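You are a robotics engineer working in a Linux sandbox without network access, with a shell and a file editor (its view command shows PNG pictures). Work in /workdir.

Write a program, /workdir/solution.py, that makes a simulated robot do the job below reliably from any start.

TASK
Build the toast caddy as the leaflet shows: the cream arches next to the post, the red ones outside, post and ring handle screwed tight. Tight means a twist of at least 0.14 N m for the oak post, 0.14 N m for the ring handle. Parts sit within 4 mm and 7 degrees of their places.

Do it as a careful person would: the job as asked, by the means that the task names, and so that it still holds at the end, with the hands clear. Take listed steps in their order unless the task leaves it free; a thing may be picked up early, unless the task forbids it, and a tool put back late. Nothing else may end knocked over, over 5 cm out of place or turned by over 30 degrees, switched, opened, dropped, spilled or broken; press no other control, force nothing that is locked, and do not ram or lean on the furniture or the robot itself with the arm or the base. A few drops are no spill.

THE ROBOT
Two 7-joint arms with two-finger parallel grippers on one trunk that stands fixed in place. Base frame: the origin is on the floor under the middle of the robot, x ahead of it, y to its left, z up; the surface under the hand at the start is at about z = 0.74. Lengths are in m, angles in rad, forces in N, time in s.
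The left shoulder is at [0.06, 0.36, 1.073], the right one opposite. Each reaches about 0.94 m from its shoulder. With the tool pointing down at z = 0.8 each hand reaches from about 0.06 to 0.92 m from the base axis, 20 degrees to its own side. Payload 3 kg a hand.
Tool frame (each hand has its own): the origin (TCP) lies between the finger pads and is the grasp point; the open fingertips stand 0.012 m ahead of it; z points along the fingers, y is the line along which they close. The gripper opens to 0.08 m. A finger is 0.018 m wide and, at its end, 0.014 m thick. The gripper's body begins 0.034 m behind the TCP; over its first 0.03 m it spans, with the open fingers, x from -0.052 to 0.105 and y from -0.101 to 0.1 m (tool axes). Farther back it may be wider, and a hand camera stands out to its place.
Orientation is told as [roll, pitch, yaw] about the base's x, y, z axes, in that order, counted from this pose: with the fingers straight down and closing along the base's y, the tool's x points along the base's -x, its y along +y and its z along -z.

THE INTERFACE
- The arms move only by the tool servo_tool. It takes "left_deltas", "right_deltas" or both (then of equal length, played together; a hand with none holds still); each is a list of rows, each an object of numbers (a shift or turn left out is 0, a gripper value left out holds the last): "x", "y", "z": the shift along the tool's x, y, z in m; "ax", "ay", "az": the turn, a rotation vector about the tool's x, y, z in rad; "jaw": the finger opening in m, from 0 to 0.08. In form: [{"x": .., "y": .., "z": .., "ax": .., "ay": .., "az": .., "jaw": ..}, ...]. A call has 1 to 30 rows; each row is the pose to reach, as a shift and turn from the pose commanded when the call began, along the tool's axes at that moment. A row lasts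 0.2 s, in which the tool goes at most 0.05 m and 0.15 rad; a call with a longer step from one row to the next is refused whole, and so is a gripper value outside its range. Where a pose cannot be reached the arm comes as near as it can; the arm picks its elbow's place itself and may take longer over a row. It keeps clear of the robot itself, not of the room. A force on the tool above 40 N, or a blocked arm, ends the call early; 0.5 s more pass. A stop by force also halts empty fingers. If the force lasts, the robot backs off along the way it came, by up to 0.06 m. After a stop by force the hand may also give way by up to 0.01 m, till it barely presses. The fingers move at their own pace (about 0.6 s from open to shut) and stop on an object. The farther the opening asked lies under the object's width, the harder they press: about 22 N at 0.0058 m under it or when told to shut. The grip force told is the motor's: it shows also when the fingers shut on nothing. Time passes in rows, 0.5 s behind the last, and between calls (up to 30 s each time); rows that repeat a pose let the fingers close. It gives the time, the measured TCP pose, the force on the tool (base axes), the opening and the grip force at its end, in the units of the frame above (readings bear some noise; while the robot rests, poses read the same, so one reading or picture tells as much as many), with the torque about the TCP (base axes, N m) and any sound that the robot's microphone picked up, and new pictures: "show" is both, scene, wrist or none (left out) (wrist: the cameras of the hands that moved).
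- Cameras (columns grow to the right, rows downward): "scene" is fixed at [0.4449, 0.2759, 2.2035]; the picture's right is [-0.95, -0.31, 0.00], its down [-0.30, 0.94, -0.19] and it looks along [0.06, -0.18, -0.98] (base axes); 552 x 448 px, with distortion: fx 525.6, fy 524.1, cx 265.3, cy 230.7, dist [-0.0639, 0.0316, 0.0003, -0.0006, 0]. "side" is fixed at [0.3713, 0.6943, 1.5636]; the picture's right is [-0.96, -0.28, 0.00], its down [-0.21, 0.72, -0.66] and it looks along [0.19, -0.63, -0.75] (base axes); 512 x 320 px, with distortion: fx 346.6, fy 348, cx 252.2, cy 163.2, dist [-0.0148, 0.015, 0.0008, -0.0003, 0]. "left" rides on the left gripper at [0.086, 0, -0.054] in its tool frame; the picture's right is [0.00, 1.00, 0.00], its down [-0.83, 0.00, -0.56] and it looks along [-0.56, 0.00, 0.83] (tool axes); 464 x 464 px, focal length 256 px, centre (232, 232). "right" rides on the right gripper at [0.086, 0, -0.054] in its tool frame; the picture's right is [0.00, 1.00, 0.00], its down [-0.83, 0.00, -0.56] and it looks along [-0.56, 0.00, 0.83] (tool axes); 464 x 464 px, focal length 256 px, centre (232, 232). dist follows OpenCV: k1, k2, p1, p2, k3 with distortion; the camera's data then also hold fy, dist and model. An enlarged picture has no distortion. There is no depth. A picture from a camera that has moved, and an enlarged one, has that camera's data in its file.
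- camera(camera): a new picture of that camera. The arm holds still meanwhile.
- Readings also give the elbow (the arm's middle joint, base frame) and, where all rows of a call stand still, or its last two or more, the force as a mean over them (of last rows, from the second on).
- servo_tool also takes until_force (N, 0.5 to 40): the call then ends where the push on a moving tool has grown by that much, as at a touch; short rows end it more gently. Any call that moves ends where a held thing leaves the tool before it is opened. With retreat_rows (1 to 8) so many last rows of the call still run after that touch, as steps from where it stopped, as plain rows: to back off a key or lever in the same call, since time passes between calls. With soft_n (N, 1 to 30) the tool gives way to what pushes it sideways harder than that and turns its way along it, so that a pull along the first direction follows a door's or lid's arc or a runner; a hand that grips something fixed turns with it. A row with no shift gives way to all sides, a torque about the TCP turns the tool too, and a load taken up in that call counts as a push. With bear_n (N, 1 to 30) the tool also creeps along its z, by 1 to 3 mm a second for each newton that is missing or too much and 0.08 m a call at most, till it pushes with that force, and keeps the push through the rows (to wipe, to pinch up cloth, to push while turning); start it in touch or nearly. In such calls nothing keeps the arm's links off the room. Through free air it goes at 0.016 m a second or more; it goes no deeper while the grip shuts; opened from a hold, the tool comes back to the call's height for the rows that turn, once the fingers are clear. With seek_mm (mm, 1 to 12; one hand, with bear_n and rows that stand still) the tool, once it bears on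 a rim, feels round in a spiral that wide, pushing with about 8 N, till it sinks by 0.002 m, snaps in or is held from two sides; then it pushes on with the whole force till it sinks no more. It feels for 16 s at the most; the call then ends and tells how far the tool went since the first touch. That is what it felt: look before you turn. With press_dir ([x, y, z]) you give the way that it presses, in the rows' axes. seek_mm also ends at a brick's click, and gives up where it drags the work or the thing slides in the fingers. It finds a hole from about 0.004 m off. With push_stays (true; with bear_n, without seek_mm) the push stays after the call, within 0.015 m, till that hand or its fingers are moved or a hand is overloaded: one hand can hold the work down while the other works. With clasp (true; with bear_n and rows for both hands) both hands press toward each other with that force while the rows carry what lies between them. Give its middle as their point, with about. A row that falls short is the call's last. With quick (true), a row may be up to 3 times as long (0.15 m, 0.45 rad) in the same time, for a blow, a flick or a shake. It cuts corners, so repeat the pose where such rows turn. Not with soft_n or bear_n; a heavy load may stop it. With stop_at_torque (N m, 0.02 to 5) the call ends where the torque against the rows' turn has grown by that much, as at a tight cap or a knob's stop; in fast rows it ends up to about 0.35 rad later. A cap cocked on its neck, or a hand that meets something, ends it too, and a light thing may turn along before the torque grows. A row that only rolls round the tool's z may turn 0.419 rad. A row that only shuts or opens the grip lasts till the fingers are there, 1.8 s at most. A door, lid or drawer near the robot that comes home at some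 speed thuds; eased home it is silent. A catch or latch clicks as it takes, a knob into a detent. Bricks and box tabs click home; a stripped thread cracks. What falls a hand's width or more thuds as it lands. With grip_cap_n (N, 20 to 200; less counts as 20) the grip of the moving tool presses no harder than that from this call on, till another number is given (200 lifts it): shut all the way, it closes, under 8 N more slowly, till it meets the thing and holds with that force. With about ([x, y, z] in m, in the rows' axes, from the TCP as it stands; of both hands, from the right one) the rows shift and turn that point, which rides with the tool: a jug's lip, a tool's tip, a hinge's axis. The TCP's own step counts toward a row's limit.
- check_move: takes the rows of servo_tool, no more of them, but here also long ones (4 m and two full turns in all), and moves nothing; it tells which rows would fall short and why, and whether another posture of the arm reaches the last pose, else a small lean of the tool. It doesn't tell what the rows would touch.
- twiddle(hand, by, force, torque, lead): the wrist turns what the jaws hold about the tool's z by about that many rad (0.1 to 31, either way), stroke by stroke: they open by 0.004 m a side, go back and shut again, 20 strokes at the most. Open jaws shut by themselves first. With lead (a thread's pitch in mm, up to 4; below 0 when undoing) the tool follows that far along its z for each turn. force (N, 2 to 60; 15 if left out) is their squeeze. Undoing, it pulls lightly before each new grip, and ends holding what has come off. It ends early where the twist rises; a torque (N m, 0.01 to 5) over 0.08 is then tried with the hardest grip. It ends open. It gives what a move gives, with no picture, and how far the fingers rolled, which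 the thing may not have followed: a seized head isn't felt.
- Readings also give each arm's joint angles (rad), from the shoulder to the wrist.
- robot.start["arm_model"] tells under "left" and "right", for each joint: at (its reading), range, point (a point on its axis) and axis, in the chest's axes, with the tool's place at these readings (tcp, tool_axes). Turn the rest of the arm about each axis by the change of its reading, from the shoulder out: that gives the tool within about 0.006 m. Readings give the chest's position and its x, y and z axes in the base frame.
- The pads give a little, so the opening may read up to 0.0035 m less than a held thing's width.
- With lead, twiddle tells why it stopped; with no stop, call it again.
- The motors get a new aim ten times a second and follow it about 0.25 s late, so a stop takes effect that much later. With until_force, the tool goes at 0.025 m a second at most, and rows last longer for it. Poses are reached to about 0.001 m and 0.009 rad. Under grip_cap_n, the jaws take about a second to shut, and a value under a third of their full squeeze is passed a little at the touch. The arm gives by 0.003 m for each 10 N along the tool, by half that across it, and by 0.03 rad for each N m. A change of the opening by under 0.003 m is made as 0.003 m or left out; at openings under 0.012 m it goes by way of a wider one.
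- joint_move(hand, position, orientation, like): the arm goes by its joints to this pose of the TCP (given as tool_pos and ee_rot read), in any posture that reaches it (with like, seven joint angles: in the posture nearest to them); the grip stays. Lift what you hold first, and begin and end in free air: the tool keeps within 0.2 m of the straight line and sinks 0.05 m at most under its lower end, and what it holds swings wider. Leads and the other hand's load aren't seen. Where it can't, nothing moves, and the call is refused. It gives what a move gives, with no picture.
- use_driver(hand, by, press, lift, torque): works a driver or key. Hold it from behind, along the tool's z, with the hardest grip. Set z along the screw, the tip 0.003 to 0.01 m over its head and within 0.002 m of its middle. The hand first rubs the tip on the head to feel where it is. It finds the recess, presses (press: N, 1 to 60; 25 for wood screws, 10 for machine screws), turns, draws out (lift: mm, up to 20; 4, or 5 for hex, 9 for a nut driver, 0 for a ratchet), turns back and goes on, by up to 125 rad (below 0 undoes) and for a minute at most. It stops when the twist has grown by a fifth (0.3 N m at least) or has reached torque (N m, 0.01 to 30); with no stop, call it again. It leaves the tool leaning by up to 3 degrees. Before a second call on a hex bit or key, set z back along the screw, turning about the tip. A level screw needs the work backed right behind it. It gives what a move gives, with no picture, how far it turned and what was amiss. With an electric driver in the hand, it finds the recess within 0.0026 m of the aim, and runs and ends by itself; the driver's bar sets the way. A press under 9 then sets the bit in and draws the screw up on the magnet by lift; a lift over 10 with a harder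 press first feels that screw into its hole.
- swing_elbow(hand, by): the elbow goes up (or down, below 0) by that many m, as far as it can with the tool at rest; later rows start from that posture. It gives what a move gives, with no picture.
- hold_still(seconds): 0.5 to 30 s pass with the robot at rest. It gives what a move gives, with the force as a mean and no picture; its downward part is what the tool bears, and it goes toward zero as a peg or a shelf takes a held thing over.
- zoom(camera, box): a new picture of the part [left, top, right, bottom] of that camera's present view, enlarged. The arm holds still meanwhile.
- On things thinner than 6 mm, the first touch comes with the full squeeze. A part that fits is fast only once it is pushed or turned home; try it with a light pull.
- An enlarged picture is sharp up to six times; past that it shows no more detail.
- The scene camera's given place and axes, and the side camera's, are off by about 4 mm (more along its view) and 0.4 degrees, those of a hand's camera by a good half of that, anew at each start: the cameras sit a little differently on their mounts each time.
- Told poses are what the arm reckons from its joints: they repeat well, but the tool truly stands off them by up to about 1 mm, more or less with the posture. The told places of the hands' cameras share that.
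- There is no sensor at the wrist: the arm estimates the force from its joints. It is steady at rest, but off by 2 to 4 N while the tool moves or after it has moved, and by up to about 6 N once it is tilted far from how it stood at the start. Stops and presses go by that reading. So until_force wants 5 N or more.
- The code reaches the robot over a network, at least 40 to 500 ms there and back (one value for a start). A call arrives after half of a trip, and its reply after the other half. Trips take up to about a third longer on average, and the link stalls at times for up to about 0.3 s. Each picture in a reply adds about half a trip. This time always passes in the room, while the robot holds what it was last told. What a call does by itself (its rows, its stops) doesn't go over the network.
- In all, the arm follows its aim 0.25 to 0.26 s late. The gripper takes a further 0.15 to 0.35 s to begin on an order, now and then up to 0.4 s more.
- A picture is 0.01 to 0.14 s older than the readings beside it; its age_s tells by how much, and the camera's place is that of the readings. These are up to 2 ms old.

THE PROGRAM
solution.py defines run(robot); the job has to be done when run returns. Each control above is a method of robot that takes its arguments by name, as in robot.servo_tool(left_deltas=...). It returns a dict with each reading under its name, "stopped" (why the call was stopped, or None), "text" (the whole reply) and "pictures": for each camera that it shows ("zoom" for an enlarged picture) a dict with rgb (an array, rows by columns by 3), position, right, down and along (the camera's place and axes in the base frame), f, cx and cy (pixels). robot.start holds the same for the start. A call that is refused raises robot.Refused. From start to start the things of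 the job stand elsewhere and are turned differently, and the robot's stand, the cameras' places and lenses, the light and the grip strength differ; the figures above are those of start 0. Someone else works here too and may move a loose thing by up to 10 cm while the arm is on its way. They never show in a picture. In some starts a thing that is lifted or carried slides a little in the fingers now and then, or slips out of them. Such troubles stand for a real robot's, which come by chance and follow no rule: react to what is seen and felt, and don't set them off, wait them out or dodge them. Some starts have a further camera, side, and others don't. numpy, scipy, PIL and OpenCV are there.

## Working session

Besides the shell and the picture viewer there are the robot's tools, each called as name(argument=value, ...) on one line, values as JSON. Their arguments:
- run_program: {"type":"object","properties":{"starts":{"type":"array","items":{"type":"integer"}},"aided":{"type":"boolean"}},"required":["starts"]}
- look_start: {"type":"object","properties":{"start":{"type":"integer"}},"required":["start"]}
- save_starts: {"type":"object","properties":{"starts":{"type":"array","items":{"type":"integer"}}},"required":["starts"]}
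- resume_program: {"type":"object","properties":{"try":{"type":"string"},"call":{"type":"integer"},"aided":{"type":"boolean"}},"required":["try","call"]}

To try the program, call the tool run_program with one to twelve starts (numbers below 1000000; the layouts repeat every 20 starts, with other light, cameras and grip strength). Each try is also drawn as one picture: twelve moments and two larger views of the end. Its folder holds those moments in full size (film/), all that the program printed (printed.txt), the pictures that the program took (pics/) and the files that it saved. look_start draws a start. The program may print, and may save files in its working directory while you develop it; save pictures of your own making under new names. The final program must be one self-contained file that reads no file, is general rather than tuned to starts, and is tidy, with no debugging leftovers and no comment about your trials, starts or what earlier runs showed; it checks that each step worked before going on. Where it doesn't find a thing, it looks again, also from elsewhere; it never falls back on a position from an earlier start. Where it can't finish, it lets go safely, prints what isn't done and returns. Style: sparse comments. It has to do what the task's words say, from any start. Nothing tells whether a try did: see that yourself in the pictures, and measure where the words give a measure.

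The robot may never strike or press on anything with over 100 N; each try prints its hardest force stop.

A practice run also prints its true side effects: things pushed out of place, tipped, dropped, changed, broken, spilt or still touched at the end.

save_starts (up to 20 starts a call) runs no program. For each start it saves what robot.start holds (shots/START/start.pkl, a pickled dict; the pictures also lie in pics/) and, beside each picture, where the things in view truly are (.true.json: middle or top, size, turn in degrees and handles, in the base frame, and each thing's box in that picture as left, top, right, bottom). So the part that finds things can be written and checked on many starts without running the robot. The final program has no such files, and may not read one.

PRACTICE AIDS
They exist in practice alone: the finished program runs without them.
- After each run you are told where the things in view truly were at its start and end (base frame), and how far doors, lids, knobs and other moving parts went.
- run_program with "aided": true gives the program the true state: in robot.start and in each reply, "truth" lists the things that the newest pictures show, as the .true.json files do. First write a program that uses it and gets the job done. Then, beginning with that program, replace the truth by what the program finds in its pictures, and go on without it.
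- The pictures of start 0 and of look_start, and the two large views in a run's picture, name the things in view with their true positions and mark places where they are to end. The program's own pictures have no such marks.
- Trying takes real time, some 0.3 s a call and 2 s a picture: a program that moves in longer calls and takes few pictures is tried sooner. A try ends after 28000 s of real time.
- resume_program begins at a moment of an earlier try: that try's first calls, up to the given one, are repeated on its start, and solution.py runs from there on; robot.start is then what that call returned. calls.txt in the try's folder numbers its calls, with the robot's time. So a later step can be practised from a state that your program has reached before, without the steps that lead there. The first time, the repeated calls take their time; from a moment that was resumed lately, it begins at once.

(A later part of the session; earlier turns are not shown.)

```bash
cd /workdir/dev; sed -n 1,330p p4.py
```

```text
# ---------------------------------------------------------------- the job

NEEDED = {TALL: 4, LOW: 4, JAM: 1, BUTTER: 1, TRAY: 2, RING: 1, POST: 1}
POST_PLACE = shift(z=SEAT)
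DISC = [cylinder(0.016, DECK, SEAT), cylinder(0.004, SEAT, RAIL)]
HOVER, REACH = 0.026, 0.76
LEAD, THREAD = 0.001 / (2 * np.pi), 18.4


class Job:
    def __init__(self, robot):
        self.robot, self.state = robot, robot.start
        self.arms = [Arm(self, "left"), Arm(self, "right")]
        self.base = self.leaflet = None
        self.loose, self.fitted, self.racks, self.tried, self.views = [], [], [], [], []
        self.upset = set()
        self.rng = np.random.default_rng(0)

    def call(self, name, **arguments):
        reply = getattr(self.robot, name)(**arguments)
        if "clock" in reply:
            self.state = reply
        return reply

    def other(self, arm):
        return self.arms[arm is self.arms[0]]

    # ---- what stands where

    def parts(self, without=None):
        return [p for p in self.loose if p is not without] + [Part(kind, self.base @ place) for kind, place in self.fitted]

    def points(self, without=None):
        clouds = [apply(p.T, p.kind.cloud) for p in self.parts(without)] + [apply(T, CLOUDS["rack"]) for T in self.racks]
        clouds += [apply(T, CLOUDS[name]) for name, T in (("base", self.base), ("leaflet", self.leaflet)) if T is not None]
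        return np.concatenate(clouds + [np.zeros((1, 3))])

    def pieces(self, around, without=None):
        return [piece for p in self.parts(without) if np.linalg.norm(p.centre - around) < 0.25 for piece in moved(p.kind.pieces, p.T)]

    # ---- moving

    def route(self, arm, goal):
        """Up, across at the lowest clear height, and down."""
        start, points = arm.tool, self.points(arm.load)
        for height in np.arange(0.84, 1.2, 0.02):
            ends = [raised(start, height), raised(goal, height)]
            poses = [T for T in arm.path(ends, 0.6) if T[2, 3] > height - 1e-4]
            rooms = [min(clearance(points, T, 0.08)) for T in poses]
            if arm.load:
                rooms += [distance(apply(inv(T @ arm.grip), points), [arm.load.kind.cloud]) for T in poses]
            if min(rooms) > 0.022:
                break
        return [T for T, end in zip(ends, (start, goal)) if T[2, 3] > end[2, 3] + 1e-4] + [goal]

    def travel(self, arm, goal, jaw=None):
        arm.go(*self.route(arm, goal), jaw=jaw)
        off, askew = gap(arm.tool, goal)
        if off > 0.006 or askew > 0.05:
            note("short", arm.name, off, askew, goal[:3, 3], arm.joints, arm.solve(goal), self.state["stopped"])  #D
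            raise Trouble(f"the {arm.name} hand did not get where it should")

    def park(self, arm):
        if gap(arm.tool, arm.home)[0] > 0.02:
            arm.go(*self.route(arm, arm.home))

    # ---- looking

    def look(self, arm, around=None, radius=0.0):
        if around is None:
            view = View(self.call("camera", camera=arm.name)["pictures"][arm.name], arm)
        else:
            sight = Sight(arm.tool @ LENS)
            half = int(np.clip(radius / sight.scale(around), 40, 232))
            u, v = (int(c) for c in np.clip(sight.project(around), half, 464 - half))
            reply = self.call("zoom", camera=arm.name, box=[u - half, v - half, u + half, v + half])
            view = View(reply["pictures"]["zoom"], arm)
        other = self.other(arm)
        view.cover(moved(hand_pieces(other.width), other.tool))
        return view

    def vantage(self, arm, part, T, tool):
        """Bring a hand's camera to see a part at pose T from aside, while a hand works on it from the tool pose."""
        other, centre = self.other(arm), apply(T, part.kind.centre)
        points, theirs = self.points(part), other.spheres(other.tool, other.joints, part.kind in SCREWED)
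        blocking = self.pieces(centre, part) + moved(hand_pieces(other.width), other.tool)
        body, first = apply(T, part.kind.cloud[::7]), unit(centre - (tool @ LENS)[:3, 3])
        options = []
        for yaw in np.linspace(-np.pi, np.pi, 16, endpoint=False):
            for far, pitch in ((0.28, 0.0), (0.33, -0.25), (0.4, -0.1)):
                P = looking_at(centre, far, yaw, pitch)
                q, margin = arm.solve(P)
                room = apart(arm.spheres(P, q), theirs)
                if margin < 0.05 or room < 0.03 or min(clearance(points, P, 0.08)) < 0.025:
                    continue
                sight = Sight(P @ LENS, 300, (116, 116), (232, 232))
                sight.cover(blocking)
                ray = sight.lens[:3, 2]
                worth = sight.shows(body).mean() * (0.3 + min(abs(ray @ tool[:3, 1]), 0.55))
                worth *= min(np.linalg.norm(np.cross(ray, first)), 0.6) / 0.6
                ease = 0.3 * min(margin, 0.4) + min(room, 0.08) - 0.03 * np.abs(q - arm.joints).max() - 0.5 * far
                options.append((worth + ease + self.rng.normal(0, 0.02), P))
        for _, P in sorted(options, key=lambda item: -item[0])[:6]:
            if arm.reaches(*self.route(arm, P)):
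                return arm.go(*self.route(arm, P), jaw=0.08)
        raise Trouble(f"no place from which to see the {part.kind.name}")

    def overview(self, vary):
        views = []
        for arm in self.arms:
            for x, y, pitch in ((0.38, 0.40, 0.05), (0.62, 0.40, 0.3), (0.52, 0.12, 0.3)):
                dx, dy, yaw = vary * self.rng.uniform(-1, 1, 3) * [0.06, 0.08, 0.8]
                arm.go(*self.route(arm, tool_down((x + dx, y * arm.side + dy, 1.08), yaw, pitch)), jaw=0.08)
                views.append(self.look(arm))
            self.park(arm)
        return views

    def find_base(self, views):
        """Of the two alike ways round, keep the one that was in use."""
        T, share = find_base(views)
        note("find base", share)  #D
        if share < 0.35:
            return False
        self.base = T @ rz(np.pi) if self.base is not None and T[:3, 0] @ self.base[:3, 0] < 0 else T
        return True

    def prepare(self):
        for attempt in range(4):
            views = self.overview(attempt > 0)
            for arm in self.arms:
                wood = np.concatenate([v.tint[v.mask("wood") * v.free > 0.5] for v in views if v.arm is arm])
                arm.cast = np.median(wood, axis=0) - WOOD if len(wood) else arm.cast
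            if self.find_base(views[2::3]):
                break
        else:
            raise Trouble("the base was not found")
        self.leaflet = find_leaflet(views)
        for arm in self.arms:
            shots = []
            for yaw, pitch, far in ((0.9, -0.1, 0.29), (0, 0.3, 0.3), (-1.3, 0, 0.28), (-2.6, 0.1, 0.3)):
                arm.go(*self.route(arm, looking_at(self.base[:3, 3], far, yaw * arm.side, pitch)))
                shots.append(self.look(arm, self.base[:3, 3], 0.19))
            self.base, used = calibrate(shots, self.base)
            note("calibrated", used, arm.mount * 1e3, arm.cast)  #D
            if used < 2:
                raise Trouble(f"the {arm.name} camera does not show the base")
            self.park(arm)
        for view in views:
            view.lens = nudged(view.told, np.zeros(3), view.arm.mount)
        self.take_stock(views)
        self.racks = [p.T for p in self.loose if p.kind in ARCHES and p.T[2, 2] > 0.9]

    def take_stock(self, views):
        self.loose, self.views = [], views
        for view in views:
            view.hide(moved(DISC, self.base) + self.pieces(self.base[:3, 3]))
            view.hide([] if self.leaflet is None else moved(LEAFLET, self.leaflet))
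        for kind, count in NEEDED.items():
            count -= sum(k is kind for k, _ in self.fitted)
            found = find(views, kind, kind.rests if kind in self.upset else kind.rests[:1], count) if count else []
            note("stock", kind.name, *((round(m, 2), apply(T, kind.centre) * 1e3, round(T[2, 2], 2)) for m, T in found))  #D
            for mark, T in found:
                if mark > 0.8 * kind.sure:
                    self.loose.append(Part(kind, T))
                    for view in views:
                        view.hide(moved(kind.pieces, T), 0.004)

    def survey(self):
        views = self.overview(True)
        for view in views:
            view.cover(self.pieces(self.base[:3, 3]))
        self.follow_base(views[2::3])
        self.take_stock(views)

    def follow_base(self, views):
        T, share = fit_base(views, self.base, reaches=(0.007, 0.004, 0.002, 0.0012))
        note("base", (T[:3, 3] - self.base[:3, 3]) * 1e3, np.degrees(yaw_of(inv(self.base) @ T)), share)  #D
        if share > 0.5:
            self.base = pose([*T[:2, 3], self.base[2, 3]]) @ rz(yaw_of(T))
        elif not self.find_base(views):
            raise Trouble("the base is out of sight")

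    # ---- choosing grasps

    def fittings(self, arm, part, grip, width, place):
        """Rated ways to set the part at its place, best first."""
        points, found = self.points(part), []
        for spin in part.kind.spins:
            T = shift(z=ENTRY[part.kind][1] - 0.002) @ self.base @ place @ spin @ inv(grip)
            score = rating(arm, points, [T, shift(z=0.03) @ T], width + 0.003)
            if score is not None and part.kind in SCREWED:
                score += 0.3 * min(arm.solve(T)[0][6] - arm.limits[6, 0] - 4, 0)
            if score is not None:
                found.append((score, place @ spin))
        return sorted(found, key=lambda item: -item[0])

    def plans(self, arm, part, place):
        """Ways to pick the part up, best first; those that need no hand-over count for more."""
        points, found = self.points(part), []
        for grasp in GRASPS[part.kind]:
            picks = [(rating(arm, points, [part.T @ G, part.T @ G @ shift(z=-0.04)], grasp.opening), G)
                     for G in (spin @ grasp.pose for spin in part.kind.spins)]
            picks = [(score, G) for score, G in picks if score is not None]
            fits = self.fittings(arm, part, inv(grasp.pose), grasp.width, place) if picks and grasp.cost is not None else []
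            for score, G in picks:
                score = min(score, fits[0][0]) + 0.3 * (score + fits[0][0]) - grasp.cost if fits else score + grasp.ease - 4
                tried = sum(np.linalg.norm(apply(part.T, G[:3, 3]) - point) < 0.005 for point in self.tried)
                found.append(Plan(score - tried, grasp, G, bool(fits)))
        return sorted(found, key=lambda plan: -plan.score - self.rng.normal(0, 0.02))

    def choose(self, kind, place):
        options = [(plan, arm, part) for part in self.loose if part.kind is kind for arm in self.arms
                   if part.centre[1] * arm.side > -0.15 for plan in self.plans(arm, part, place)[:6]]
        goal = (self.base @ place)[:3, 3]
        options.sort(key=lambda o: np.linalg.norm(goal - o[1].points[0]) - o[0].score)
        for direct in (True, False):
            for plan, arm, part in options[:12]:
                if direct and not plan.fits and not self.exchanges(arm, part, inv(plan.pick), plan.grasp.width, place):
                    continue
                self.park(self.other(arm))
                T = part.T @ plan.pick
                if arm.reaches(*self.route(arm, T @ shift(z=-0.04)), T):
                    note("chose", arm.name, kind.name, part.centre * 1e3, plan.score, plan.fits, direct, [g is plan.grasp for g in GRASPS[kind]].index(True))  #D
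                    return plan, arm, part
        raise Trouble(f"no {kind.name} in sight that can be picked up")

    def exchanges(self, giver, part, grip, width, place):
        """Ways for the other hand to take a held part over: its grasp, and where the giver holds out the part."""
        taker, found = self.other(giver), []
        hand = apply(inv(grip), cloud(hand_pieces(width + 0.012), 0.006, 300))
        for grasp in GRASPS[part.kind]:
            if grasp.cost is None or not self.fittings(taker, part, inv(grasp.pose), grasp.width, place):
                continue
            for G in (spin @ grasp.pose for spin in part.kind.spins):
                room = min(distance(apply(inv(G @ shift(z=-back)), hand), hand_pieces(grasp.opening)) for back in (0, 0.02, 0.04))
                if room > 0.004:
                    found += [(score + 40 * room - grasp.cost, grasp, G, T) for score, T in self.meetings(giver, grip @ G)]
        return sorted(found, key=lambda item: -item[0])

    def meetings(self, giver, relative):
        """Rated poses for the giver at which the taker can stand at the relative pose."""
        taker, z = self.other(giver), relative[:3, 2]
        between, across = unit(UP + z + [1e-3, 0, 0]), unit(UP - z)
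        across = unit(across - between * (across @ between))
        own = pose(R=np.c_[np.cross(across, between), across, between])
        for yaw in (-0.5, 0, 0.5):
            for roll in (-0.25, 0, 0.25):
                T = tool_down((0.45, 0, 1.03), yaw + np.pi * (giver.side > 0)) @ rx(roll) @ inv(own)
                margin = min(giver.solve(T)[1], taker.solve(T @ relative)[1])
                if margin > 0:
                    yield min(margin, 0.5) - 0.2 * (T @ relative)[2, 2], T

    # ---- picking up

    def take(self, arm, part, grasp, G, spread):
        """Find the part from two sides and close the fingers on it."""
        kind = part.kind
        self.vantage(arm, part, part.T, part.T @ G @ shift(z=-0.04))
        views = []
        for step in range(2):
            views.append(self.look(arm, part.centre, kind.radius + 0.035))
            views[-1].cover(self.pieces(part.centre, part))
            mark, T = track(views, kind, part.T, spread)
            if step:
                mark = min(mark, 1.5 * track(views[1:], kind, T, 0.1 * spread)[0])
            note("see", mark, (apply(T, kind.centre) - part.centre) * 1e3, np.degrees(gap(T, part.T)[1]), shot=(views, kind, T))  #D
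            if mark < kind.sure:
                raise Trouble(f"the {kind.name} is not where it was")
            part.T = T @ rz(-yaw_of(inv(part.T) @ T)) if len(kind.spins) > 2 else T
            if not step:
                self.approach(arm, part.T @ G @ shift(z=-0.04), grasp.opening)
        goal = part.T @ G
        self.tried.append(goal[:3, 3])
        arm.go(goal @ shift(z=-0.03), goal, until_force=7)
        if gap(arm.tool, goal)[0] > 0.005:
            arm.go(arm.tool @ shift(z=-0.04), speed=0.4)
            raise Trouble(f"the fingers met something on the way to the {kind.name}")
        width = arm.jaw(0)
        note("grip", width, gap(arm.tool, goal)[0] * 1e3, self.state["stopped"])  #D
        if not -0.0045 < width - grasp.width < 0.002 or width < 0.002:
            arm.jaw(grasp.opening)
            arm.go(arm.tool @ shift(z=-0.04), speed=0.4)
            raise Trouble(f"the fingers did not close on the {kind.name}")
        offset = (inv(arm.tool) @ goal)[:3, 3] * [1, 0, 1]
        arm.load, arm.grasp, arm.grip = part, grasp, pose(offset) @ inv(G)

    def approach(self, arm, goal, opening):
        giver = self.other(arm)
        if not giver.load:
            return self.travel(arm, goal, opening)
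        arm.go(goal @ shift(z=-0.08), goal, jaw=opening)

    def pick(self, kind, place):
        plan, arm, part = self.choose(kind, place)
        self.take(arm, part, plan.grasp, plan.pick, slack(kind, part.T))
        part.origin = part.T
        arm.go(shift(z=0.025) @ arm.tool, speed=0.25)
        return arm

    def spots(self, part, held):
        """Poses for putting a part down: where it came from, turned on the spot, or on bare table."""
        grid = np.mgrid[0.3:0.82:0.03, -0.63:0.64:0.03, TABLE:TABLE + 1].reshape(3, -1).T
        discs = grid[:, None] + np.r_[circle(0.5, 0, 6), circle(1, 0, 12)] * (part.kind.radius + 0.015)
        bare = np.any([np.all(v.shows(discs) & (sample(v.mask("wood"), v.project(discs)) > 0.5), axis=1) for v in self.views], axis=0)
        points, middle = self.points(part), pose(-part.kind.centre)
        home = apply(part.origin, part.kind.centre)
        yield part.origin
        for spot in [home, *sorted(grid[bare], key=lambda p: np.linalg.norm(p - home))]:
            for R in (part.origin[:3, :3], held[:3, :3]):
                for yaw in (0, 1.57, -1.57, 0.8, -0.8):
                    T = pose(spot) @ rz(yaw) @ pose(R=R) @ middle
                    T[2, 3] += (0.008 if spot is home else 0) + TABLE - apply(T, part.kind.cloud)[:, 2].min()
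                    if distance(apply(inv(T), points), [part.kind.cloud]) > 0.008:
                        yield T

    def put_down(self, arm, place=None):
        """Set the held part down; given its place, so that it can be taken up again with a grasp that suits."""
        part = arm.load
        points = self.points(part)
        for _, T in zip(range(150), self.spots(part, arm.tool @ arm.grip)):
            part.T, goal = T, T @ inv(arm.grip)
            if rating(arm, points, [goal, shift(z=0.04) @ goal], arm.width + 0.008) is None:
                continue
            if place is not None and not any(p.fits and p.score > 2.5 for a in self.arms for p in self.plans(a, part, place)):
                continue
            if arm.reaches(*self.route(arm, goal)):
                break
        else:
            raise Trouble(f"no room to put the {part.kind.name} down")
        note("put down", part.centre * 1e3, np.degrees(gap(T, part.origin)[1]))  #D
```

```bash
cd /workdir/dev; sed -n 331,620p p4.py; cat dbg.py; cat off.py data.py
```

```text
        arm.go(*self.route(arm, shift(z=0.025) @ goal))
        arm.go(shift(z=-0.011) @ goal, speed=0.04, until_force=6)
        self.let_go(arm)

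    def hand_over(self, giver, place):
        taker, part = self.other(giver), giver.load
        self.park(taker)
        for _, grasp, G, T in self.exchanges(giver, part, giver.grip, giver.grasp.width, place)[:10]:
            if giver.reaches(*self.route(giver, T)):
                break
        else:
            raise Trouble(f"no way to pass the {part.kind.name} to the other hand")
        self.travel(giver, T)
        part.T = giver.tool @ giver.grip
        self.take(taker, part, grasp, G, np.r_[[0.004] * 3, [0.08] * 3])
        giver.load = None
        giver.jaw(giver.width + 0.016)
        giver.go(giver.tool @ shift(z=-0.03), speed=0.3)
        giver.go(giver.tool @ shift(z=-0.08))
        self.park(giver)
        return taker

    # ---- fitting

    def sights(self, arm, part, place):
        """Both cameras' views of a place, brought to agree on the base (for the ring: on the post)."""
        goal, ring = self.base @ place, part.kind is RING
        around = apply(goal, [0, 0, 0.02 if ring else 0.03])
        post = self.base @ POST_PLACE
        views = [self.look(a, around, 0.055 if ring else 0.1) for a in (arm, self.other(arm))]
        for view in views:
            clear = view.depth
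            view.cover(moved(part.kind.pieces, part.T))
            if ring:
                was, (T, share) = post, fit_thing([view], POST, post, (0.003, 0.003, 0.001, 0.003, 0.003, 0.001))
            else:
                view.cover(self.pieces(around, part))
                was, (T, share) = self.base, fit_base([view], self.base, (0.003, 0.003, 0.001, 0.002, 0.002, 0.01))
            note("   anchor", (T[:3, 3] - was[:3, 3]) * 1e3, share, shot=([view], POST if ring else None, T))  #D
            if share < 0.3:
                raise Trouble(f"the place for the {part.kind.name} does not show")
            if view.arm is arm:
                self.base, post = T @ inv(was) @ self.base, T
            else:
                view.lens = was @ inv(T) @ view.lens
            view.depth = clear
            view.cover(self.pieces(around, part))
        return views

    def measure(self, arm, place):
        """Find how the part lies in the fingers; it can slide and turn only between the pads."""
        part = arm.load
        part.T = arm.tool @ arm.grip
        views = self.sights(arm, part, place)
        for view in views if part.kind is POST else ():
            view.hide(moved(DISC, self.base), 0.003)
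        closing = np.abs(arm.grip[1, :3]) > 0.7
        spread = np.r_[np.where(closing, 0.001, 0.004), np.where(closing, 0.02 if part.kind is POST else 0.07, 0.008)]
        mark, T = track(views, part.kind, part.T, spread, inv(arm.grip)[:3, 3])
        note("held", mark, "slid", *offsets(inv(part.T) @ T), "at", *offsets(inv(self.base @ place) @ T), shot=(views, part.kind, T))  #D
        if mark < 0.7 * part.kind.sure:
            raise Trouble(f"the {part.kind.name} does not show in the fingers")
        part.T, arm.grip = T, inv(arm.tool) @ T

    def insert(self, arm, place):
        part = arm.load
        entry, enough = ENTRY[part.kind]

        def over(height):
            return self.base @ place @ shift(z=height) @ inv(arm.grip)

        route = self.route(arm, over(entry + HOVER))
        arm.go(*route[:-1], raised(route[-1], route[0][2, 3]))
        part.T = arm.tool @ arm.grip
        self.watch(arm, part)
        arm.go(over(entry + HOVER), speed=0.6)
        self.vantage(self.other(arm), part, arm.tool @ arm.grip, arm.tool)
        for attempt in range(8):
            self.measure(arm, place)
            arm.go(over(entry + 0.012), over(entry + 0.003), speed=0.3)
            aside = shift(*0.00065 * np.sqrt(attempt) * leaning(2.4 * attempt)[::2])
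            points = self.points(part)
            depths = (-0.002, 0.002, 0.005, 0.008) if part.kind in ARCHES else (-0.002,)
            depth = next((h for h in depths if clearance(points, over(h), arm.width + 0.003)[0] > 0), depths[-1])
            arm.play([aside @ over(h) for h in [entry + 0.002] * 2 + [*np.arange(entry, depth - 1e-4, -0.001)]], until_force=6)
            height = (inv(self.base @ place) @ arm.tool @ arm.grip)[2, 3]
            note("lowered", depth * 1e3, *offsets(inv(self.base @ place) @ arm.tool @ arm.grip), bool(self.state["stopped"]))  #D
            if height < enough:
                return
            arm.go(shift(z=entry + HOVER - height) @ arm.tool, speed=0.3)
        raise Trouble(f"the {part.kind.name} does not go in")

    def twist(self, arm, angle, sink):
        """Turn the held part clockwise about its own axis."""
        start, axis = arm.tool, (arm.tool @ arm.grip)[:3, 3]
        shares = np.linspace(0, 1, int(angle / 0.135) + 2)[1:]
        poses = [pose(axis - s * sink * UP) @ rz(-s * angle) @ pose(-axis) @ start for s in shares]
        if not arm.play(poses + poses[-1:]):
            raise Trouble(f"the {arm.load.kind.name} cannot be turned")

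    def regrip(self, arm, height):
        """Open, wind the wrist back as far as it goes, and shut again on the part that stands on its stud."""
        part, grasp = arm.load, GRASPS[arm.load.kind][0]
        standing = arm.tool @ arm.grip
        part.T, arm.load = pose([*standing[:2, 3], height]) @ rz(yaw_of(standing)), None
        arm.jaw(0.074 if part.kind is RING else grasp.opening)
        wrist = arm.joints[6]
        ahead = (yaw_of(part.T @ grasp.pose) - yaw_of(arm.tool)) % (2 * np.pi / len(part.kind.spins))
        back = max(a for a in ahead + 2 * np.pi / len(part.kind.spins) * np.arange(-1, 16) if wrist + a < arm.limits[6, 1] - 0.3)
        part.T = part.T @ rz(back - yaw_of(part.T @ grasp.pose) + yaw_of(arm.tool))
        arm.play([part.T @ rz(a) @ grasp.pose for a in np.linspace(-back, 0, int(abs(back) / 0.135) + 2)])
        if not -0.0045 < arm.jaw(0) - grasp.width < 0.003:
            raise Trouble(f"the {part.kind.name} is not on its stud")
        arm.load, arm.grasp, arm.grip = part, grasp, inv(grasp.pose)

    def screw(self, arm, place):
        """Run the part down its thread, then go on in small steps under a light push until the twist has risen."""
        part, watcher = arm.load, self.other(arm)
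        seat = (self.base @ place)[2, 3]
        turned, twists = 0.0, []

        def room():
            return arm.joints[6] - arm.limits[6, 0] - 0.3

        def height():
            return seat + LEAD * max(THREAD - turned, 0)

        while turned < THREAD - 1.201:
            angle = min(max(room(), 0), THREAD - 1.2 - turned)
            self.twist(arm, angle, LEAD * angle)
            turned += angle
            self.regrip(arm, height())
            note("stroke", turned, arm.width, arm.joints[6], arm.read("force"), *offsets(inv(self.base @ place) @ arm.tool @ arm.grip))  #D
        self.watch(watcher, part)
        heading, push = self.base, 0.0
        while len(twists) < 10 or max(np.mean(twists[-3:]), twists[-1] - 0.15) - np.mean(twists[:8]) < 0.27:
            if room() < 0.1:
                self.regrip(arm, height())
                push = 0.0
            sink = 0.002 if not push else 0.0003 * (arm.read("force")[2] < 5 and push < 0.005)
            self.twist(arm, 0.1, sink)
            turned, push = turned + 0.1, push + sink
            twists.append(arm.read("ft_torque")[2])
            TW.append(f"{twists[-1] * 100:.0f}/{arm.read('force')[2]:.0f}/{arm.width * 1e3:.1f}")  #D
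            if len(twists) > 12 and len(twists) % 3 == 0:
                self.watch(watcher, part)
                if gap(self.base, heading)[1] > 0.1:
                    break
            if turned > THREAD + 7:
                raise Trouble(f"the {part.kind.name} does not come tight")
        note("tight", turned, *TW, arm.read("ft_torque")[2], arm.width); TW.clear()  #D
        self.watch(watcher, part)
        if part.kind is POST:
            self.draw_near(arm, push)
        return pose(place[:3, 3]) @ rz(yaw_of(inv(self.base) @ arm.tool @ arm.grip))

    def far_end(self):
        """Which end of the base is harder to reach, and how far it is from the nearer shoulder."""
        reach = {s: min(np.linalg.norm((apply(self.base, [s * POT_X, 0, 0]) - arm.points[0])[:2]) for arm in self.arms) for s in (1, -1)}
        return max(reach.items(), key=lambda item: item[1])

    def draw_near(self, arm, push):
        """Slide the base lengthwise by its post until both ends are in reach."""
        end, reach = self.far_end()
        if reach > REACH + 0.005:
            start = shift(z=push + 0.001) @ arm.tool
            arm.go(start, pose(-end * min((reach - REACH) / 0.85, 0.09) * self.base[:3, 0]) @ start, speed=0.08)
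            self.base = shift(*(arm.tool - start)[:2, 3]) @ self.base
            arm.go(shift(z=-0.003) @ arm.tool, speed=0.05, until_force=6)
            arm.load.T = arm.tool @ arm.grip
            self.vantage(self.other(arm), arm.load, arm.load.T, arm.tool)
            self.watch(self.other(arm), arm.load)

    def watch(self, arm, part):
        view = self.look(arm, self.base[:3, 3], 0.19)
        view.cover(self.pieces(self.base[:3, 3], part) + moved(part.kind.pieces, part.T))
        self.follow_base([view])

    def let_go(self, arm):
        part, width = arm.load, arm.width
        part.T, arm.load = arm.tool @ arm.grip, None
        points = self.points(part)
        arm.jaw(width + next((more for more in (0.016, 0.008) if clearance(points, arm.tool, width + more)[0] > 0.002), 0.0035))
        arm.go(arm.tool @ shift(z=-0.02), speed=0.25)
        arm.go(arm.tool @ shift(z=-0.025))

    def check(self, arm, part, place):
        part.T = self.base @ place
        views = self.sights(arm, part, place)
        mark, part.T = track(views, part.kind, self.base @ place, np.r_[0.002, 0.002, 0.004, 0.04, 0.04, 0.02])
        goal = self.base @ place
        off = np.linalg.norm(part.centre - apply(goal, part.kind.centre))
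        note("check", mark, *offsets(inv(goal) @ part.T), np.degrees(yaw_of(inv(self.base) @ part.T)), shot=(views, part.kind, part.T))  #D
        if mark < 0.7 * part.kind.sure or off > 0.003 or gap(goal, part.T)[1] > 0.09:
            raise Trouble(f"the {part.kind.name} does not sit in its place")

    def fetch(self, kind, place):
        """Get a part into a hand that can bring it to its place."""
        for _ in range(4):
            arm = next((a for a in self.arms if a.load), None) or self.pick(kind, place)
            self.park(self.other(arm))
            fits = self.fittings(arm, arm.load, arm.grip, arm.width, place) if arm.grasp.cost is not None else []
            for _, spun in fits[:6]:
                if arm.reaches(*self.route(arm, self.base @ spun @ inv(arm.grip))):
                    return arm, spun
            if self.exchanges(arm, arm.load, arm.grip, arm.grasp.width, place):
                self.hand_over(arm, place)
            else:
                self.put_down(arm, place)
        raise Trouble(f"the place for the {kind.name} is out of reach")

    def fit(self, kind, place):
        arm, spun = self.fetch(kind, place)
        part = arm.load
        self.insert(arm, spun)
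        if kind in SCREWED:
            spun = self.screw(arm, spun)
        self.let_go(arm)
        self.check(arm, part, spun)
        self.loose.remove(part)
        self.fitted.append((kind, spun))
        self.tried = []

    def steps(self):
        """The leaflet's steps; of two ends of the base, the one that is harder to reach comes first."""
        far, left = self.far_end()[0], np.copysign(1, self.base[1, 0])
        steps = [(POST, POST_PLACE)] + [(TRAY, shift(s * TRAY_X, 0, DECK)) for s in (far, -far)]
        for kind, slots in ((TALL, SLOTS[:2]), (LOW, SLOTS[2:])):
            steps += [(kind, shift(s * x, 0, DECK) @ rz(np.pi / 2)) for s in (far, -far) for x in slots]
        steps += [(BUTTER, shift(left * POT_X, 0, DECK)), (JAM, shift(-left * POT_X, 0, DECK))]
        return steps + [(RING, shift(z=SEAT + 0.112))]

    def back_off(self):
        for arm in self.arms:
            if not arm.load and arm.read("grasp_force") > 5:
                arm.jaw(arm.width + 0.012)
                arm.go(arm.tool @ shift(z=-0.04), speed=0.4)

    def empty_hands(self):
        for arm in self.arms:
            if arm.load:
                self.put_down(arm)
        self.back_off()

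    def do(self, kind, place):
        for attempt in range(8):
            try:
                if attempt % 2 == 0:
                    self.empty_hands()
                if attempt and not any(arm.load for arm in self.arms):
                    self.back_off()
                    self.survey()
                return self.fit(kind, place)
            except (Trouble, self.robot.Refused) as trouble:
                print(f"{trouble}; trying again")
                self.upset.add(kind)
        raise Trouble(f"the {kind.name} could not be fitted")

    def build(self):
        self.prepare()
        for kind, place in self.steps():
            if skip(self, kind):  #D
                continue  #D
            self.do(kind, place)


def run(robot):
    job = Job(robot)
    try:
        job.build()
        print("The toast caddy is built.")
    except (Trouble, robot.Refused) as trouble:
        missing = {kind.name: count - sum(k is kind for k, _ in job.fitted) for kind, count in NEEDED.items()}
        print(f"Not done: {trouble}. Not fitted:", ", ".join(f"{n} {name}" for name, n in missing.items() if n))
    finally:  #D
        dump()  #D
    try:
        job.empty_hands()
        for arm in job.arms:
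            job.park(arm)
    except (Trouble, robot.Refused) as trouble:
        print(f"The hands are not clear: {trouble}")

import pickle, time
np.set_printoptions(suppress=True, linewidth=200, precision=1)
SHOTS, LOG, JOB = [], [], []
SKIP = (); TW = []
_init = Job.__init__
def _new(self, robot): _init(self, robot); JOB.append(self)
Job.__init__ = _new
_vinit = View.__init__
def _vnew(self, picture, arm): _vinit(self, picture, arm); self.raw = picture["rgb"]; self.n = len(SHOTS); SHOTS.append(dict({k: v for k, v in picture.items() if k != "rgb"}, png=cv2.imencode(".png", picture["rgb"])[1], hand=arm.name, tool=arm.tool, width=arm.width, mount=arm.mount, cast=arm.cast, tag="", truth=None))
View.__init__ = _vnew
def fmt(x):
    if isinstance(x, (float, np.floating)): return f"{x:.3g}" if abs(x) < 1 else f"{x:.1f}"
    if isinstance(x, np.ndarray): return "[" + " ".join(f"{v:.2f}" if np.abs(x).max() <= 1 else f"{v:.1f}" for v in x.ravel()) + "]"
    if isinstance(x, tuple): return "(" + " ".join(map(fmt, x)) + ")"
    return str(x)[:140]
def offsets(D): return D[:3, 3] * 1e3, rotvec(D[:3, :3]) * 1e3
def note(*a, shot=None):
    tag = ""
    if shot:
        for v in shot[0]:
            im = v.raw.copy(); kind, T = shot[1:]
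            P = BASE_POINTS[v.shows(apply(T, BASE_POINTS))] if kind is None else outline(v, kind, T)[0]
            for q in v.project(apply(T, P)) if len(P) else (): cv2.circle(im, tuple(int(c) for c in np.clip((q - .5) * 16, -1e5, 1e5)), 14, (255, 0, 255), -1, cv2.LINE_AA, 4)
            cv2.imwrite(f"o{len(LOG):03d}_{v.n}.jpg", im[..., ::-1]); tag += f" #{v.n}"
    LOG.append(f"{len(LOG)} t{JOB[0].state['clock']:.0f} " + " ".join(map(fmt, a)) + tag)
    open("log.txt", "w").write("\n".join(LOG) + "\n")
_print = print
def print(*a):
    note("PRINT", *a); _print(*a)
def dump(): pickle.dump(SHOTS, open("data.pkl", "wb"))
def skip(job, kind): return kind.name in SKIP
_call = Job.call
def _c(self, name, **k):
    r = _call(self, name, **k)
    odd = [l for l in r["text"].split("\n") if not l.startswith(("left_", "right_", "chest", "clock", "truth", "left joints", "right joints")) and "as much as was asked" not in l and not l.startswith("stops so far")]
    if odd and name not in ("zoom", "camera"): note("REPLY", name, *odd)
    return r
Job.call = _c
import sys,time,os,re,glob; sys.path.insert(0,'/workdir/dev')
for f in ('p1','p2','p3','p4'): exec(compile(open(f'/workdir/dev/{f}.py').read(),f,'exec'))
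from data import load,runs
np.set_printoptions(suppress=True,linewidth=170,precision=2)
def note(*a,**k): pass
class FA:
    def __init__(s,name): s.name=name; s.mount=np.zeros(6); s.cast=np.zeros(2)
def views_of(d,idx=None):
    arms={h:FA(h) for h in('left','right')}; out=[]
    for p in d:
        if 'mount' in p: arms[p['hand']].mount=p['mount']; arms[p['hand']].cast=p['cast']
    for i in (range(len(d)) if idx is None else idx):
        p=d[i]; a=arms[p['hand']]; a.tool=p['tool']; a.width=p['width']
        v=View(p,a); v.tag=p['tag']; v.truth=p['truth']; v.p=p; v.n=i; out.append(v)
    return arms,out
def overlay(v,items,scale=1):
    im=cv2.resize(v.p['rgb'],None,fx=scale,fy=scale,interpolation=cv2.INTER_CUBIC)
    for kind,T in items:
        P=BASE_POINTS[v.shows(apply(T,BASE_POINTS))] if kind is None else outline(v,kind,T)[0]
        if len(P):
            for q in v.project(apply(T,P)): cv2.circle(im,tuple(int(c) for c in np.clip((q*scale-.5)*16,-1e5,1e5)),12,(255,0,255),-1,cv2.LINE_AA,4)
    return im
def sheet(ims,cols,f='/workdir/dev/m.png'):
    ims=list(ims)
    while len(ims)%cols: ims.append(ims[0]*0)
    cv2.imwrite(f,np.vstack([np.hstack(ims[i:i+cols]) for i in range(0,len(ims),cols)])[...,::-1])
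def flat(v,T,z,x0,x1,y0,y1,res=0.0002):
    g=np.stack(np.meshgrid(np.arange(x0,x1,res)+res/2,np.arange(y1,y0,-res)-res/2),-1)
    return np.clip(sample(v.p['rgb'].astype(np.float32),v.project(apply(T,np.dstack([g,np.full(g.shape[:2],z)])))),0,255)
import pickle,glob,cv2,numpy as np
def load(f):
    d=pickle.load(open(f,'rb'))
    for p in d: p['rgb']=cv2.imdecode(p.pop('png'),1)
    return d
def runs(pat): 
    return {int(f.split('start')[1].split('/')[0]):f for f in sorted(glob.glob(f'/workdir/runs/{pat}/data.pkl'))}
```

```bash
cd /workdir/runs; ls 014_start22 | head -20; grep -v -E "anchor|stock| base " 014_start22/log.txt | cut -c1-210 | sed -n '30,200p'
```

```text
calls.txt
data.pkl
film
film.png
log.txt
o011_14.jpg
o012_14.jpg
o012_15.jpg
o015_17.jpg
o016_18.jpg
o017_17.jpg
o017_18.jpg
o029_24.jpg
o030_25.jpg
o031_24.jpg
o031_25.jpg
o033_26.jpg
o034_26.jpg
o034_27.jpg
o037_29.jpg
52 t272 grip 0.0452 0.828 None
56 t288 held 0.697 slid [-0.67 0.75 -0.38] [-6.2 -1.8 2.8] at [-1.0 0.7 40.0] [-8.8 -2.6 5.3] #38 #39
57 t294 lowered -2.0 [0.05 -0.17 -0.03] [1.2 -0.6 -3.7] False
60 t297 check 1 [-0.66 0.51 0.85] [6.6 1.1 -2.9] -0.166 #40 #41
61 t302 chose left cream arch [522.8 385.3 796.8] 4.7 True True 4
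62 t306 see 0.708 [1.4 0.5 -0.9] 0.558 #42
63 t310 see 0.832 [-0.08 -0.01 0.52] 1.2 #42 #43
64 t314 grip 0.0046 0.853 None
68 t323 held 0.64 slid [1.3 1.2 -0.5] [-0.5 -28.7 4.3] at [1.2 -0.7 44.0] [-2.7 -28.7 6.8] #45 #46
69 t330 lowered -2.0 [-0.38 -0.90 0.68] [0.0 -0.7 -2.9] False
72 t334 check 0.43 [-1.7 -0.2 0.7] [-62.0 27.6 -1.7] 89.9 #47 #48
73 t337 chose left cream arch [530.4 315.7 796.4] 4.0 True True 4
74 t341 see 0.357 [0.57 0.88 -0.53] 1.7 #49
75 t344 see 0.658 [-0.49 -0.92 0.47] 1.1 #49 #50
76 t348 grip 0.0046 0.77 None
80 t356 held 0.601 slid [0.51 -0.05 -0.17] [-1.0 -9.8 2.2] at [0.4 -0.5 44.6] [-2.3 -11.7 4.8] #52 #53
81 t364 lowered -2.0 [-0.6 -0.3 2.4] [-2.3 0.3 -4.1] True
84 t367 check 0.685 [0.4 0.1 1.8] [-7.2 -5.5 -0.6] 90.0 #54 #55
85 t371 chose right cream arch [518.8 -272.7 796.9] 4.7 True True 4
86 t374 see 0.74 [-0.4 2.1 -2.3] 1.3 #56
87 t379 see 0.847 [1.0 -2.6 1.7] 1.4 #56 #57
88 t383 grip 0.0046 0.308 None
92 t392 held 0.826 slid [0.8 -2.4 0.1] [-8.2 -2.6 -2.8] at [-0.4 -2.8 43.0] [-9.9 -1.5 -2.1] #59 #60
93 t399 lowered -2.0 [-0.14 -0.35 0.28] [-1.8 -0.5 -3.0] False
96 t402 check 0.74 [0.97 -0.09 0.62] [-5.3 -18.0 0.8] -90.0 #61 #62
97 t407 chose right cream arch [518.9 -237.7 796.8] 4.0 True True 4
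98 t412 see 0.682 [-0.5 1.8 -2.5] 1.8 #63
99 t417 see 0.83 [1.0 -2.4 1.7] 1.4 #63 #64
100 t420 grip 0.0046 0.833 None
104 t430 held 0.86 slid [-0.6 1.8 1.0] [6.1 -2.8 -4.9] at [-0.3 3.0 44.0] [10.5 -6.7 -4.3] #66 #67
105 t437 lowered -2.0 [-1.0 0.3 0.2] [-2.1 -2.8 -2.4] False
108 t440 check 0.902 [-1.0 0.2 0.9] [5.7 3.2 3.3] 90.2 #68 #69
109 t445 chose left red arch [519.9 420.9 785.2] 3.7 True True 4
110 t448 see 0.651 [1.2 -0.3 -0.1] 1.3 #70
111 t452 see 0.813 [0.14 -0.64 -0.29] 0.918 #70 #71
112 t456 grip 0.0046 0.529 None
116 t471 held 0.873 slid [-3.9 0.2 0.9] [9.1 25.2 -2.9] at [-2.8 0.2 43.7] [11.4 26.1 -3.4] #73 #74
117 t476 lowered 8.0 [0.4 -0.3 7.7] [-5.5 -0.9 -1.0] False
120 t479 check 0.95 [0.48 0.54 0.39] [8.2 21.6 3.2] -89.8 #75 #76
121 t483 chose left red arch [526.3 349.9 785.9] 4.0 True True 4
122 t488 see 0.738 [1.8 -0.2 -0.5] 1.1 #77
123 t492 see 0.833 [0.1 1.2 0.1] 1.8 #77 #78
124 t496 grip 0.0046 0.461 None
128 t505 held 0.723 slid [0.63 0.61 0.47] [-3.3 -14.9 5.5] at [0.5 0.0 44.8] [-1.4 -14.9 5.4] #80 #81
129 t512 lowered -2.0 [-0.34 -0.82 0.06] [-5.9 -4.9 -3.7] False
132 t516 PRINT the place for the red arch does not show; trying again
133 t524 REPLY servo_tool left hand out of reach, approached as far as the arm can: row 6 (row 6: the arm would meet the other arm; short by 0.011 m and 0.017 rad)
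142 t538 chose right red arch [520.0 -202.3 785.3] 4.0 True True 4
143 t547 see 0.583 [-1.4 0.9 -0.7] 0.79 #90
144 t551 see 0.724 [0.5 -1.7 0.4] 1.6 #90 #91
145 t555 grip 0.0046 0.517 None
146 t556 REPLY servo_tool stopped in row 3 (right hand): the held thing left the tool; the commanded pose is now the measured one
147 t556 PRINT the red arch slipped out of the fingers; trying again
156 t579 chose right red arch [519.4 -307.7 786.5] 3.7 True True 4
157 t588 see 0.515 [-1.3 1.4 -2.1] 0.749 #98
158 t592 see 0.737 [0.4 -1.7 0.7] 1.2 #98 #99
159 t596 grip 0.0046 0.342 None
163 t612 held 0.728 slid [-2.4 -1.8 3.6] [-13.6 -2.1 -2.2] at [-1.4 0.2 55.9] [-9.2 -13.3 0.1] #101 #102
164 t614 REPLY servo_tool stopped in row 3 (right hand): the force on the tool passed its limit at 47 N (the readings are from after the stop); the commanded pose is 
165 t615 lowered 2.0 [-1.4 6.4 50.1] [7.9 -4.3 7.4] True
168 t616 held 0.667 slid [0.3 -1.1 5.6] [-13.7 -26.0 4.8] at [-0.9 5.8 55.3] [-3.5 -34.5 12.2] #103 #104
169 t618 REPLY servo_tool stopped in row 3 (right hand): the force on the tool passed its limit at 51 N (the readings are from after the stop); the commanded pose is 
170 t621 lowered 2.0 [-1.3 2.0 18.1] [7.8 2.4 1.1] True
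173 t622 held 0.577 slid [1.9 0.1 0.9] [2.4 -19.4 8.6] at [0.1 0.7 44.9] [3.5 -17.0 9.9] #105 #106
174 t626 lowered 2.0 [-1.0 1.1 18.2] [8.4 -1.1 -1.2] True
177 t627 held 0.551 slid [-0.08 0.18 -0.31] [5.9 4.7 10.4] at [-0.7 0.5 44.0] [4.9 4.6 3.8] #107 #108
178 t631 lowered -2.0 [1.0 1.3 19.1] [4.8 -0.4 1.8] True
181 t632 held 0.586 slid [-2.8 0.4 -0.1] [-2.7 32.4 8.4] at [-0.6 -0.0 43.2] [-13.1 34.5 19.6] #109 #110
182 t635 lowered 5.0 [-0.2 0.3 19.8] [6.7 -2.2 1.3] True
185 t636 held 0.556 slid [0.39 0.49 -0.62] [8.2 25.2 16.8] at [-0.7 -0.5 42.7] [8.5 26.0 1.2] #111 #112
186 t640 lowered 8.0 [-0.6 1.1 19.3] [0.6 -1.6 3.3] True
189 t641 held 0.575 slid [-1.4 -0.0 -0.4] [0.5 -17.6 -3.7] at [-2.1 0.8 43.1] [0.7 -19.3 -1.1] #113 #114
190 t645 lowered 2.0 [1.1 1.6 19.5] [-0.1 -0.2 6.0] True
193 t646 held 0.6 slid [-1.4 -0.1 -0.3] [-2.7 45.7 6.1] at [0.1 -0.5 42.6] [-5.7 47.6 14.3] #115 #116
194 t650 lowered 8.0 [-1.6 -0.6 18.7] [2.3 -3.9 0.9] True
195 t651 PRINT the red arch does not go in; trying again
199 t662 held 0.781 slid [-0.1 -1.2 0.9] [-7.5 -14.3 -42.0] at [-0.2 2.3 55.7] [2.1 -24.9 -44.6] #118 #119
200 t664 REPLY servo_tool stopped in row 3 (right hand): the force on the tool passed its limit at 40 N (the readings are from after the stop); the commanded pose is 
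201 t664 PRINT the red arch slipped out of the fingers; trying again
202 t674 REPLY servo_tool left hand out of reach, approached as far as the arm can: row 5 (row 5: the arm would meet the other arm; short by 0.01 m and 0.0 rad)
211 t690 chose right red arch [518.7 -203.0 786.1] 3.9 True True 6
212 t698 see 0.508 [0.4 1.7 -1.6] 0.811 #126
213 t702 see 0.703 [0.7 -1.7 0.7] 1.3 #126 #127
214 t706 grip 0.0046 0.646 None
218 t722 held 0.773 slid [-2.9 -1.7 3.8] [-10.8 4.7 -5.5] at [-1.8 0.7 55.9] [-1.7 -6.4 -9.2] #129 #130
219 t724 REPLY servo_tool stopped in row 3 (right hand): the force on the tool passed its limit at 40 N (the readings are from after the stop); the commanded pose is 
220 t725 lowered -2.0 [-3.2 2.6 49.2] [-4.1 -2.4 -6.9] True
223 t726 held 0.822 slid [1.7 -0.9 6.3] [-9.2 -50.9 6.0] at [-1.6 2.1 55.9] [-10.3 -53.3 -3.5] #131 #132
224 t727 REPLY servo_tool stopped in row 3 (right hand): the force on the tool passed its limit at 52 N (the readings are from after the stop); the commanded pose is 
225 t728 lowered 2.0 [-2.0 6.0 55.3] [11.7 -34.6 3.7] True
228 t729 held 0.771 slid [0.77 -0.52 0.15] [-13.9 -5.9 -0.1] at [-1.5 6.3 55.7] [-2.0 -45.6 1.3] #133 #134
229 t733 lowered 2.0 [-1.4 1.3 19.6] [4.1 1.2 -0.5] True
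232 t734 held 0.64 slid [0.3 0.8 1.6] [10.1 -6.4 7.0] at [-0.7 1.8 43.4] [9.9 -5.2 8.6] #135 #136
233 t737 lowered 2.0 [0.2 2.0 21.1] [3.2 5.0 1.4] True
236 t738 held 0.681 slid [0.04 0.08 0.06] [6.1 -8.3 4.3] at [0.8 0.6 42.4] [1.2 -2.2 4.9] #137 #138
237 t742 lowered 2.0 [-0.3 1.7 19.8] [8.9 -3.4 -0.5] True
240 t743 held 0.624 slid [-0.09 -0.18 -0.16] [0.5 -0.6 5.3] at [-0.1 0.7 43.3] [6.2 -3.9 4.4] #139 #140
241 t747 lowered 2.0 [-1.2 1.2 19.2] [2.7 -3.8 -1.7] True
244 t748 held 0.615 slid [0.1 1.0 -1.1] [7.9 4.3 5.0] at [-1.5 0.8 42.9] [8.5 2.5 3.7] #141 #142
245 t751 lowered -2.0 [1.0 1.5 20.3] [0.6 -2.3 3.1] True
248 t752 held 0.606 slid [-1.5 0.6 -0.4] [8.2 24.4 7.7] at [0.8 0.3 42.9] [6.3 24.2 6.6] #143 #144
249 t756 lowered -2.0 [-1.4 2.1 18.9] [11.4 -1.0 2.4] True
250 t757 PRINT the red arch does not go in; trying again
254 t768 held 0.882 slid [1.0 -1.8 1.1] [-17.0 -8.8 -26.6] at [0.2 1.9 55.8] [-4.6 -18.3 -18.8] #146 #147
255 t769 REPLY servo_tool stopped in row 3 (right hand): the force on the tool passed its limit at 58 N (the readings are from after the stop); the commanded pose is 
256 t773 lowered 2.0 [-2.0 2.3 19.0] [2.7 2.6 -2.6] True
259 t774 held 0.648 slid [0.24 0.01 0.74] [-2.9 -18.6 4.4] at [-1.7 1.2 43.7] [-2.2 -14.0 5.7] #148 #149
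260 t778 lowered 2.0 [-0.7 1.2 20.0] [2.5 4.9 -0.8] True
263 t779 held 0.639 slid [0.23 0.95 -0.30] [14.2 1.4 11.7] at [0.2 0.4 43.5] [12.6 8.3 9.6] #150 #151
264 t782 lowered 2.0 [-0.4 1.4 20.0] [9.0 1.3 1.6] True
267 t783 held 0.649 slid [-1.8 1.1 -0.7] [10.4 32.6 8.6] at [-1.3 1.3 42.4] [4.9 38.3 6.5] #152 #153
268 t786 lowered 2.0 [0.1 2.1 20.6] [1.2 -5.6 3.0] True
271 t787 held 0.649 slid [-1.4 0.6 -1.1] [4.7 37.4 7.9] at [-0.6 1.2 42.9] [-0.6 34.0 1.7] #154 #155
272 t791 lowered 2.0 [-1.6 2.4 20.5] [8.4 3.7 4.5] True
275 t792 held 0.696 slid [-1.0 -0.1 -1.2] [2.2 20.9 -5.1] at [-2.2 1.5 41.6] [9.5 26.6 3.3] #156 #157
276 t795 lowered -2.0 [-0.7 2.2 20.3] [-1.1 -3.1 5.4] True
279 t796 held 0.722 slid [-1.3 0.4 -0.9] [4.5 20.3 4.9] at [-2.0 1.5 42.8] [-2.4 19.3 4.4] #158 #159
280 t800 lowered -2.0 [-0.1 2.5 20.8] [2.8 1.1 6.6] True
283 t800 held 0.663 slid [-1.1 -0.6 -0.7] [-4.6 21.9 -8.9] at [-1.1 2.0 43.0] [-3.6 25.0 -1.7] #160 #161
284 t804 lowered -2.0 [-2.0 1.9 20.1] [12.3 -3.5 0.3] True
285 t805 PRINT the red arch does not go in; trying again
286 t805 put down [519.7 -203.0 785.2] 0
295 t842 chose right red arch [517.7 -202.6 786.0] 3.9 True True 4
296 t851 see 0.539 [0.6 1.4 -1.9] 0.971 #168
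297 t855 see 0.705 [0.7 -1.6 0.2] 2.2 #168 #169
298 t859 grip 0.0046 1.0 None
299 t865 REPLY servo_tool heard: thud stopped in row 8 (right hand): the held thing left the tool; the commanded pose is now the measured one
300 t865 PRINT the red arch slipped out of the fingers; trying again
309 t890 chose left red arch [574.0 -64.2 777.0] 4.0 True True 4
310 t898 see 0.11 [-25.5 -13.8 -4.8] 4.1 #176
311 t898 PRINT the red arch is not where it was; trying again
312 t898 PRINT Not done: the red arch could not be fitted. Not fitted: 3 red arch, 1 jam pot, 1 butter pot, 1 ring handle
```

```bash
cd /workdir/runs; sed -n '126,147p' 014_start22/log.txt | cut -c1-260; ls 014_start22 | grep -E "^o1(2[5-9]|3[0-2])"; echo; grep -h anchor 014_start*/log.txt | awk '{print $(NF-1)}' | sort -n | awk '{a[NR]=$1} END{for(i=1;i<=20;i++) printf "%s ", a[i]; print ""; print a[int(NR*.05)],a[int(NR*.1)],a[int(NR*.25)],a[int(NR*.5)],NR}'
```

```text
125 t500 base [0.18 -0.49 0.43] 0.11 0.828
126 t505    anchor [0.21 -0.14 -0.07] 0.8 #80
127 t505    anchor [0.35 -0.39 -0.49] 0.724 #81
128 t505 held 0.723 slid [0.63 0.61 0.47] [-3.3 -14.9 5.5] at [0.5 0.0 44.8] [-1.4 -14.9 5.4] #80 #81
129 t512 lowered -2.0 [-0.34 -0.82 0.06] [-5.9 -4.9 -3.7] False
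130 t516    anchor [0.16 -0.11 -0.23] 0.828 #82
131 t516    anchor [0.00 0.00 0.00] 0 #83
132 t516 PRINT the place for the red arch does not show; trying again
133 t524 REPLY servo_tool left hand out of reach, approached as far as the arm can: row 6 (row 6: the arm would meet the other arm; short by 0.011 m and 0.017 rad)
134 t538 base [-0.94 0.42 -0.48] 0.0156 0.834
135 t538 stock cream arch
136 t538 stock red arch (0.7 [520.5 -308.5 784.8] 1.0) (0.57 [520.0 -202.3 785.3] 1.0) (0.16 [680.2 -537.9 775.9] 1.0)
137 t538 stock jam pot (0.91 [709.6 -320.3 768.2] 1.0)
138 t538 stock butter pot (0.95 [755.7 353.1 768.6] 1.0)
139 t538 stock crumb tray
140 t538 stock ring handle (0.77 [610.4 -359.2 756.3] -0.08)
141 t538 stock oak post
142 t538 chose right red arch [520.0 -202.3 785.3] 4.0 True True 4
143 t547 see 0.583 [-1.4 0.9 -0.7] 0.79 #90
144 t551 see 0.724 [0.5 -1.7 0.4] 1.6 #90 #91
145 t555 grip 0.0046 0.517 None
146 t556 REPLY servo_tool stopped in row 3 (right hand): the held thing left the tool; the commanded pose is now the measured one
o126_80.jpg
o127_81.jpg
o128_80.jpg
o128_81.jpg
o130_82.jpg
o131_83.jpg

0 0 0.302 0.346 0.373 0.412 0.413 0.426 0.434 0.44 0.448 0.45 0.457 0.459 0.464 0.464 0.464 0.464 0.471 0.471 
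0.464 0.576 0.681 0.805 374
```

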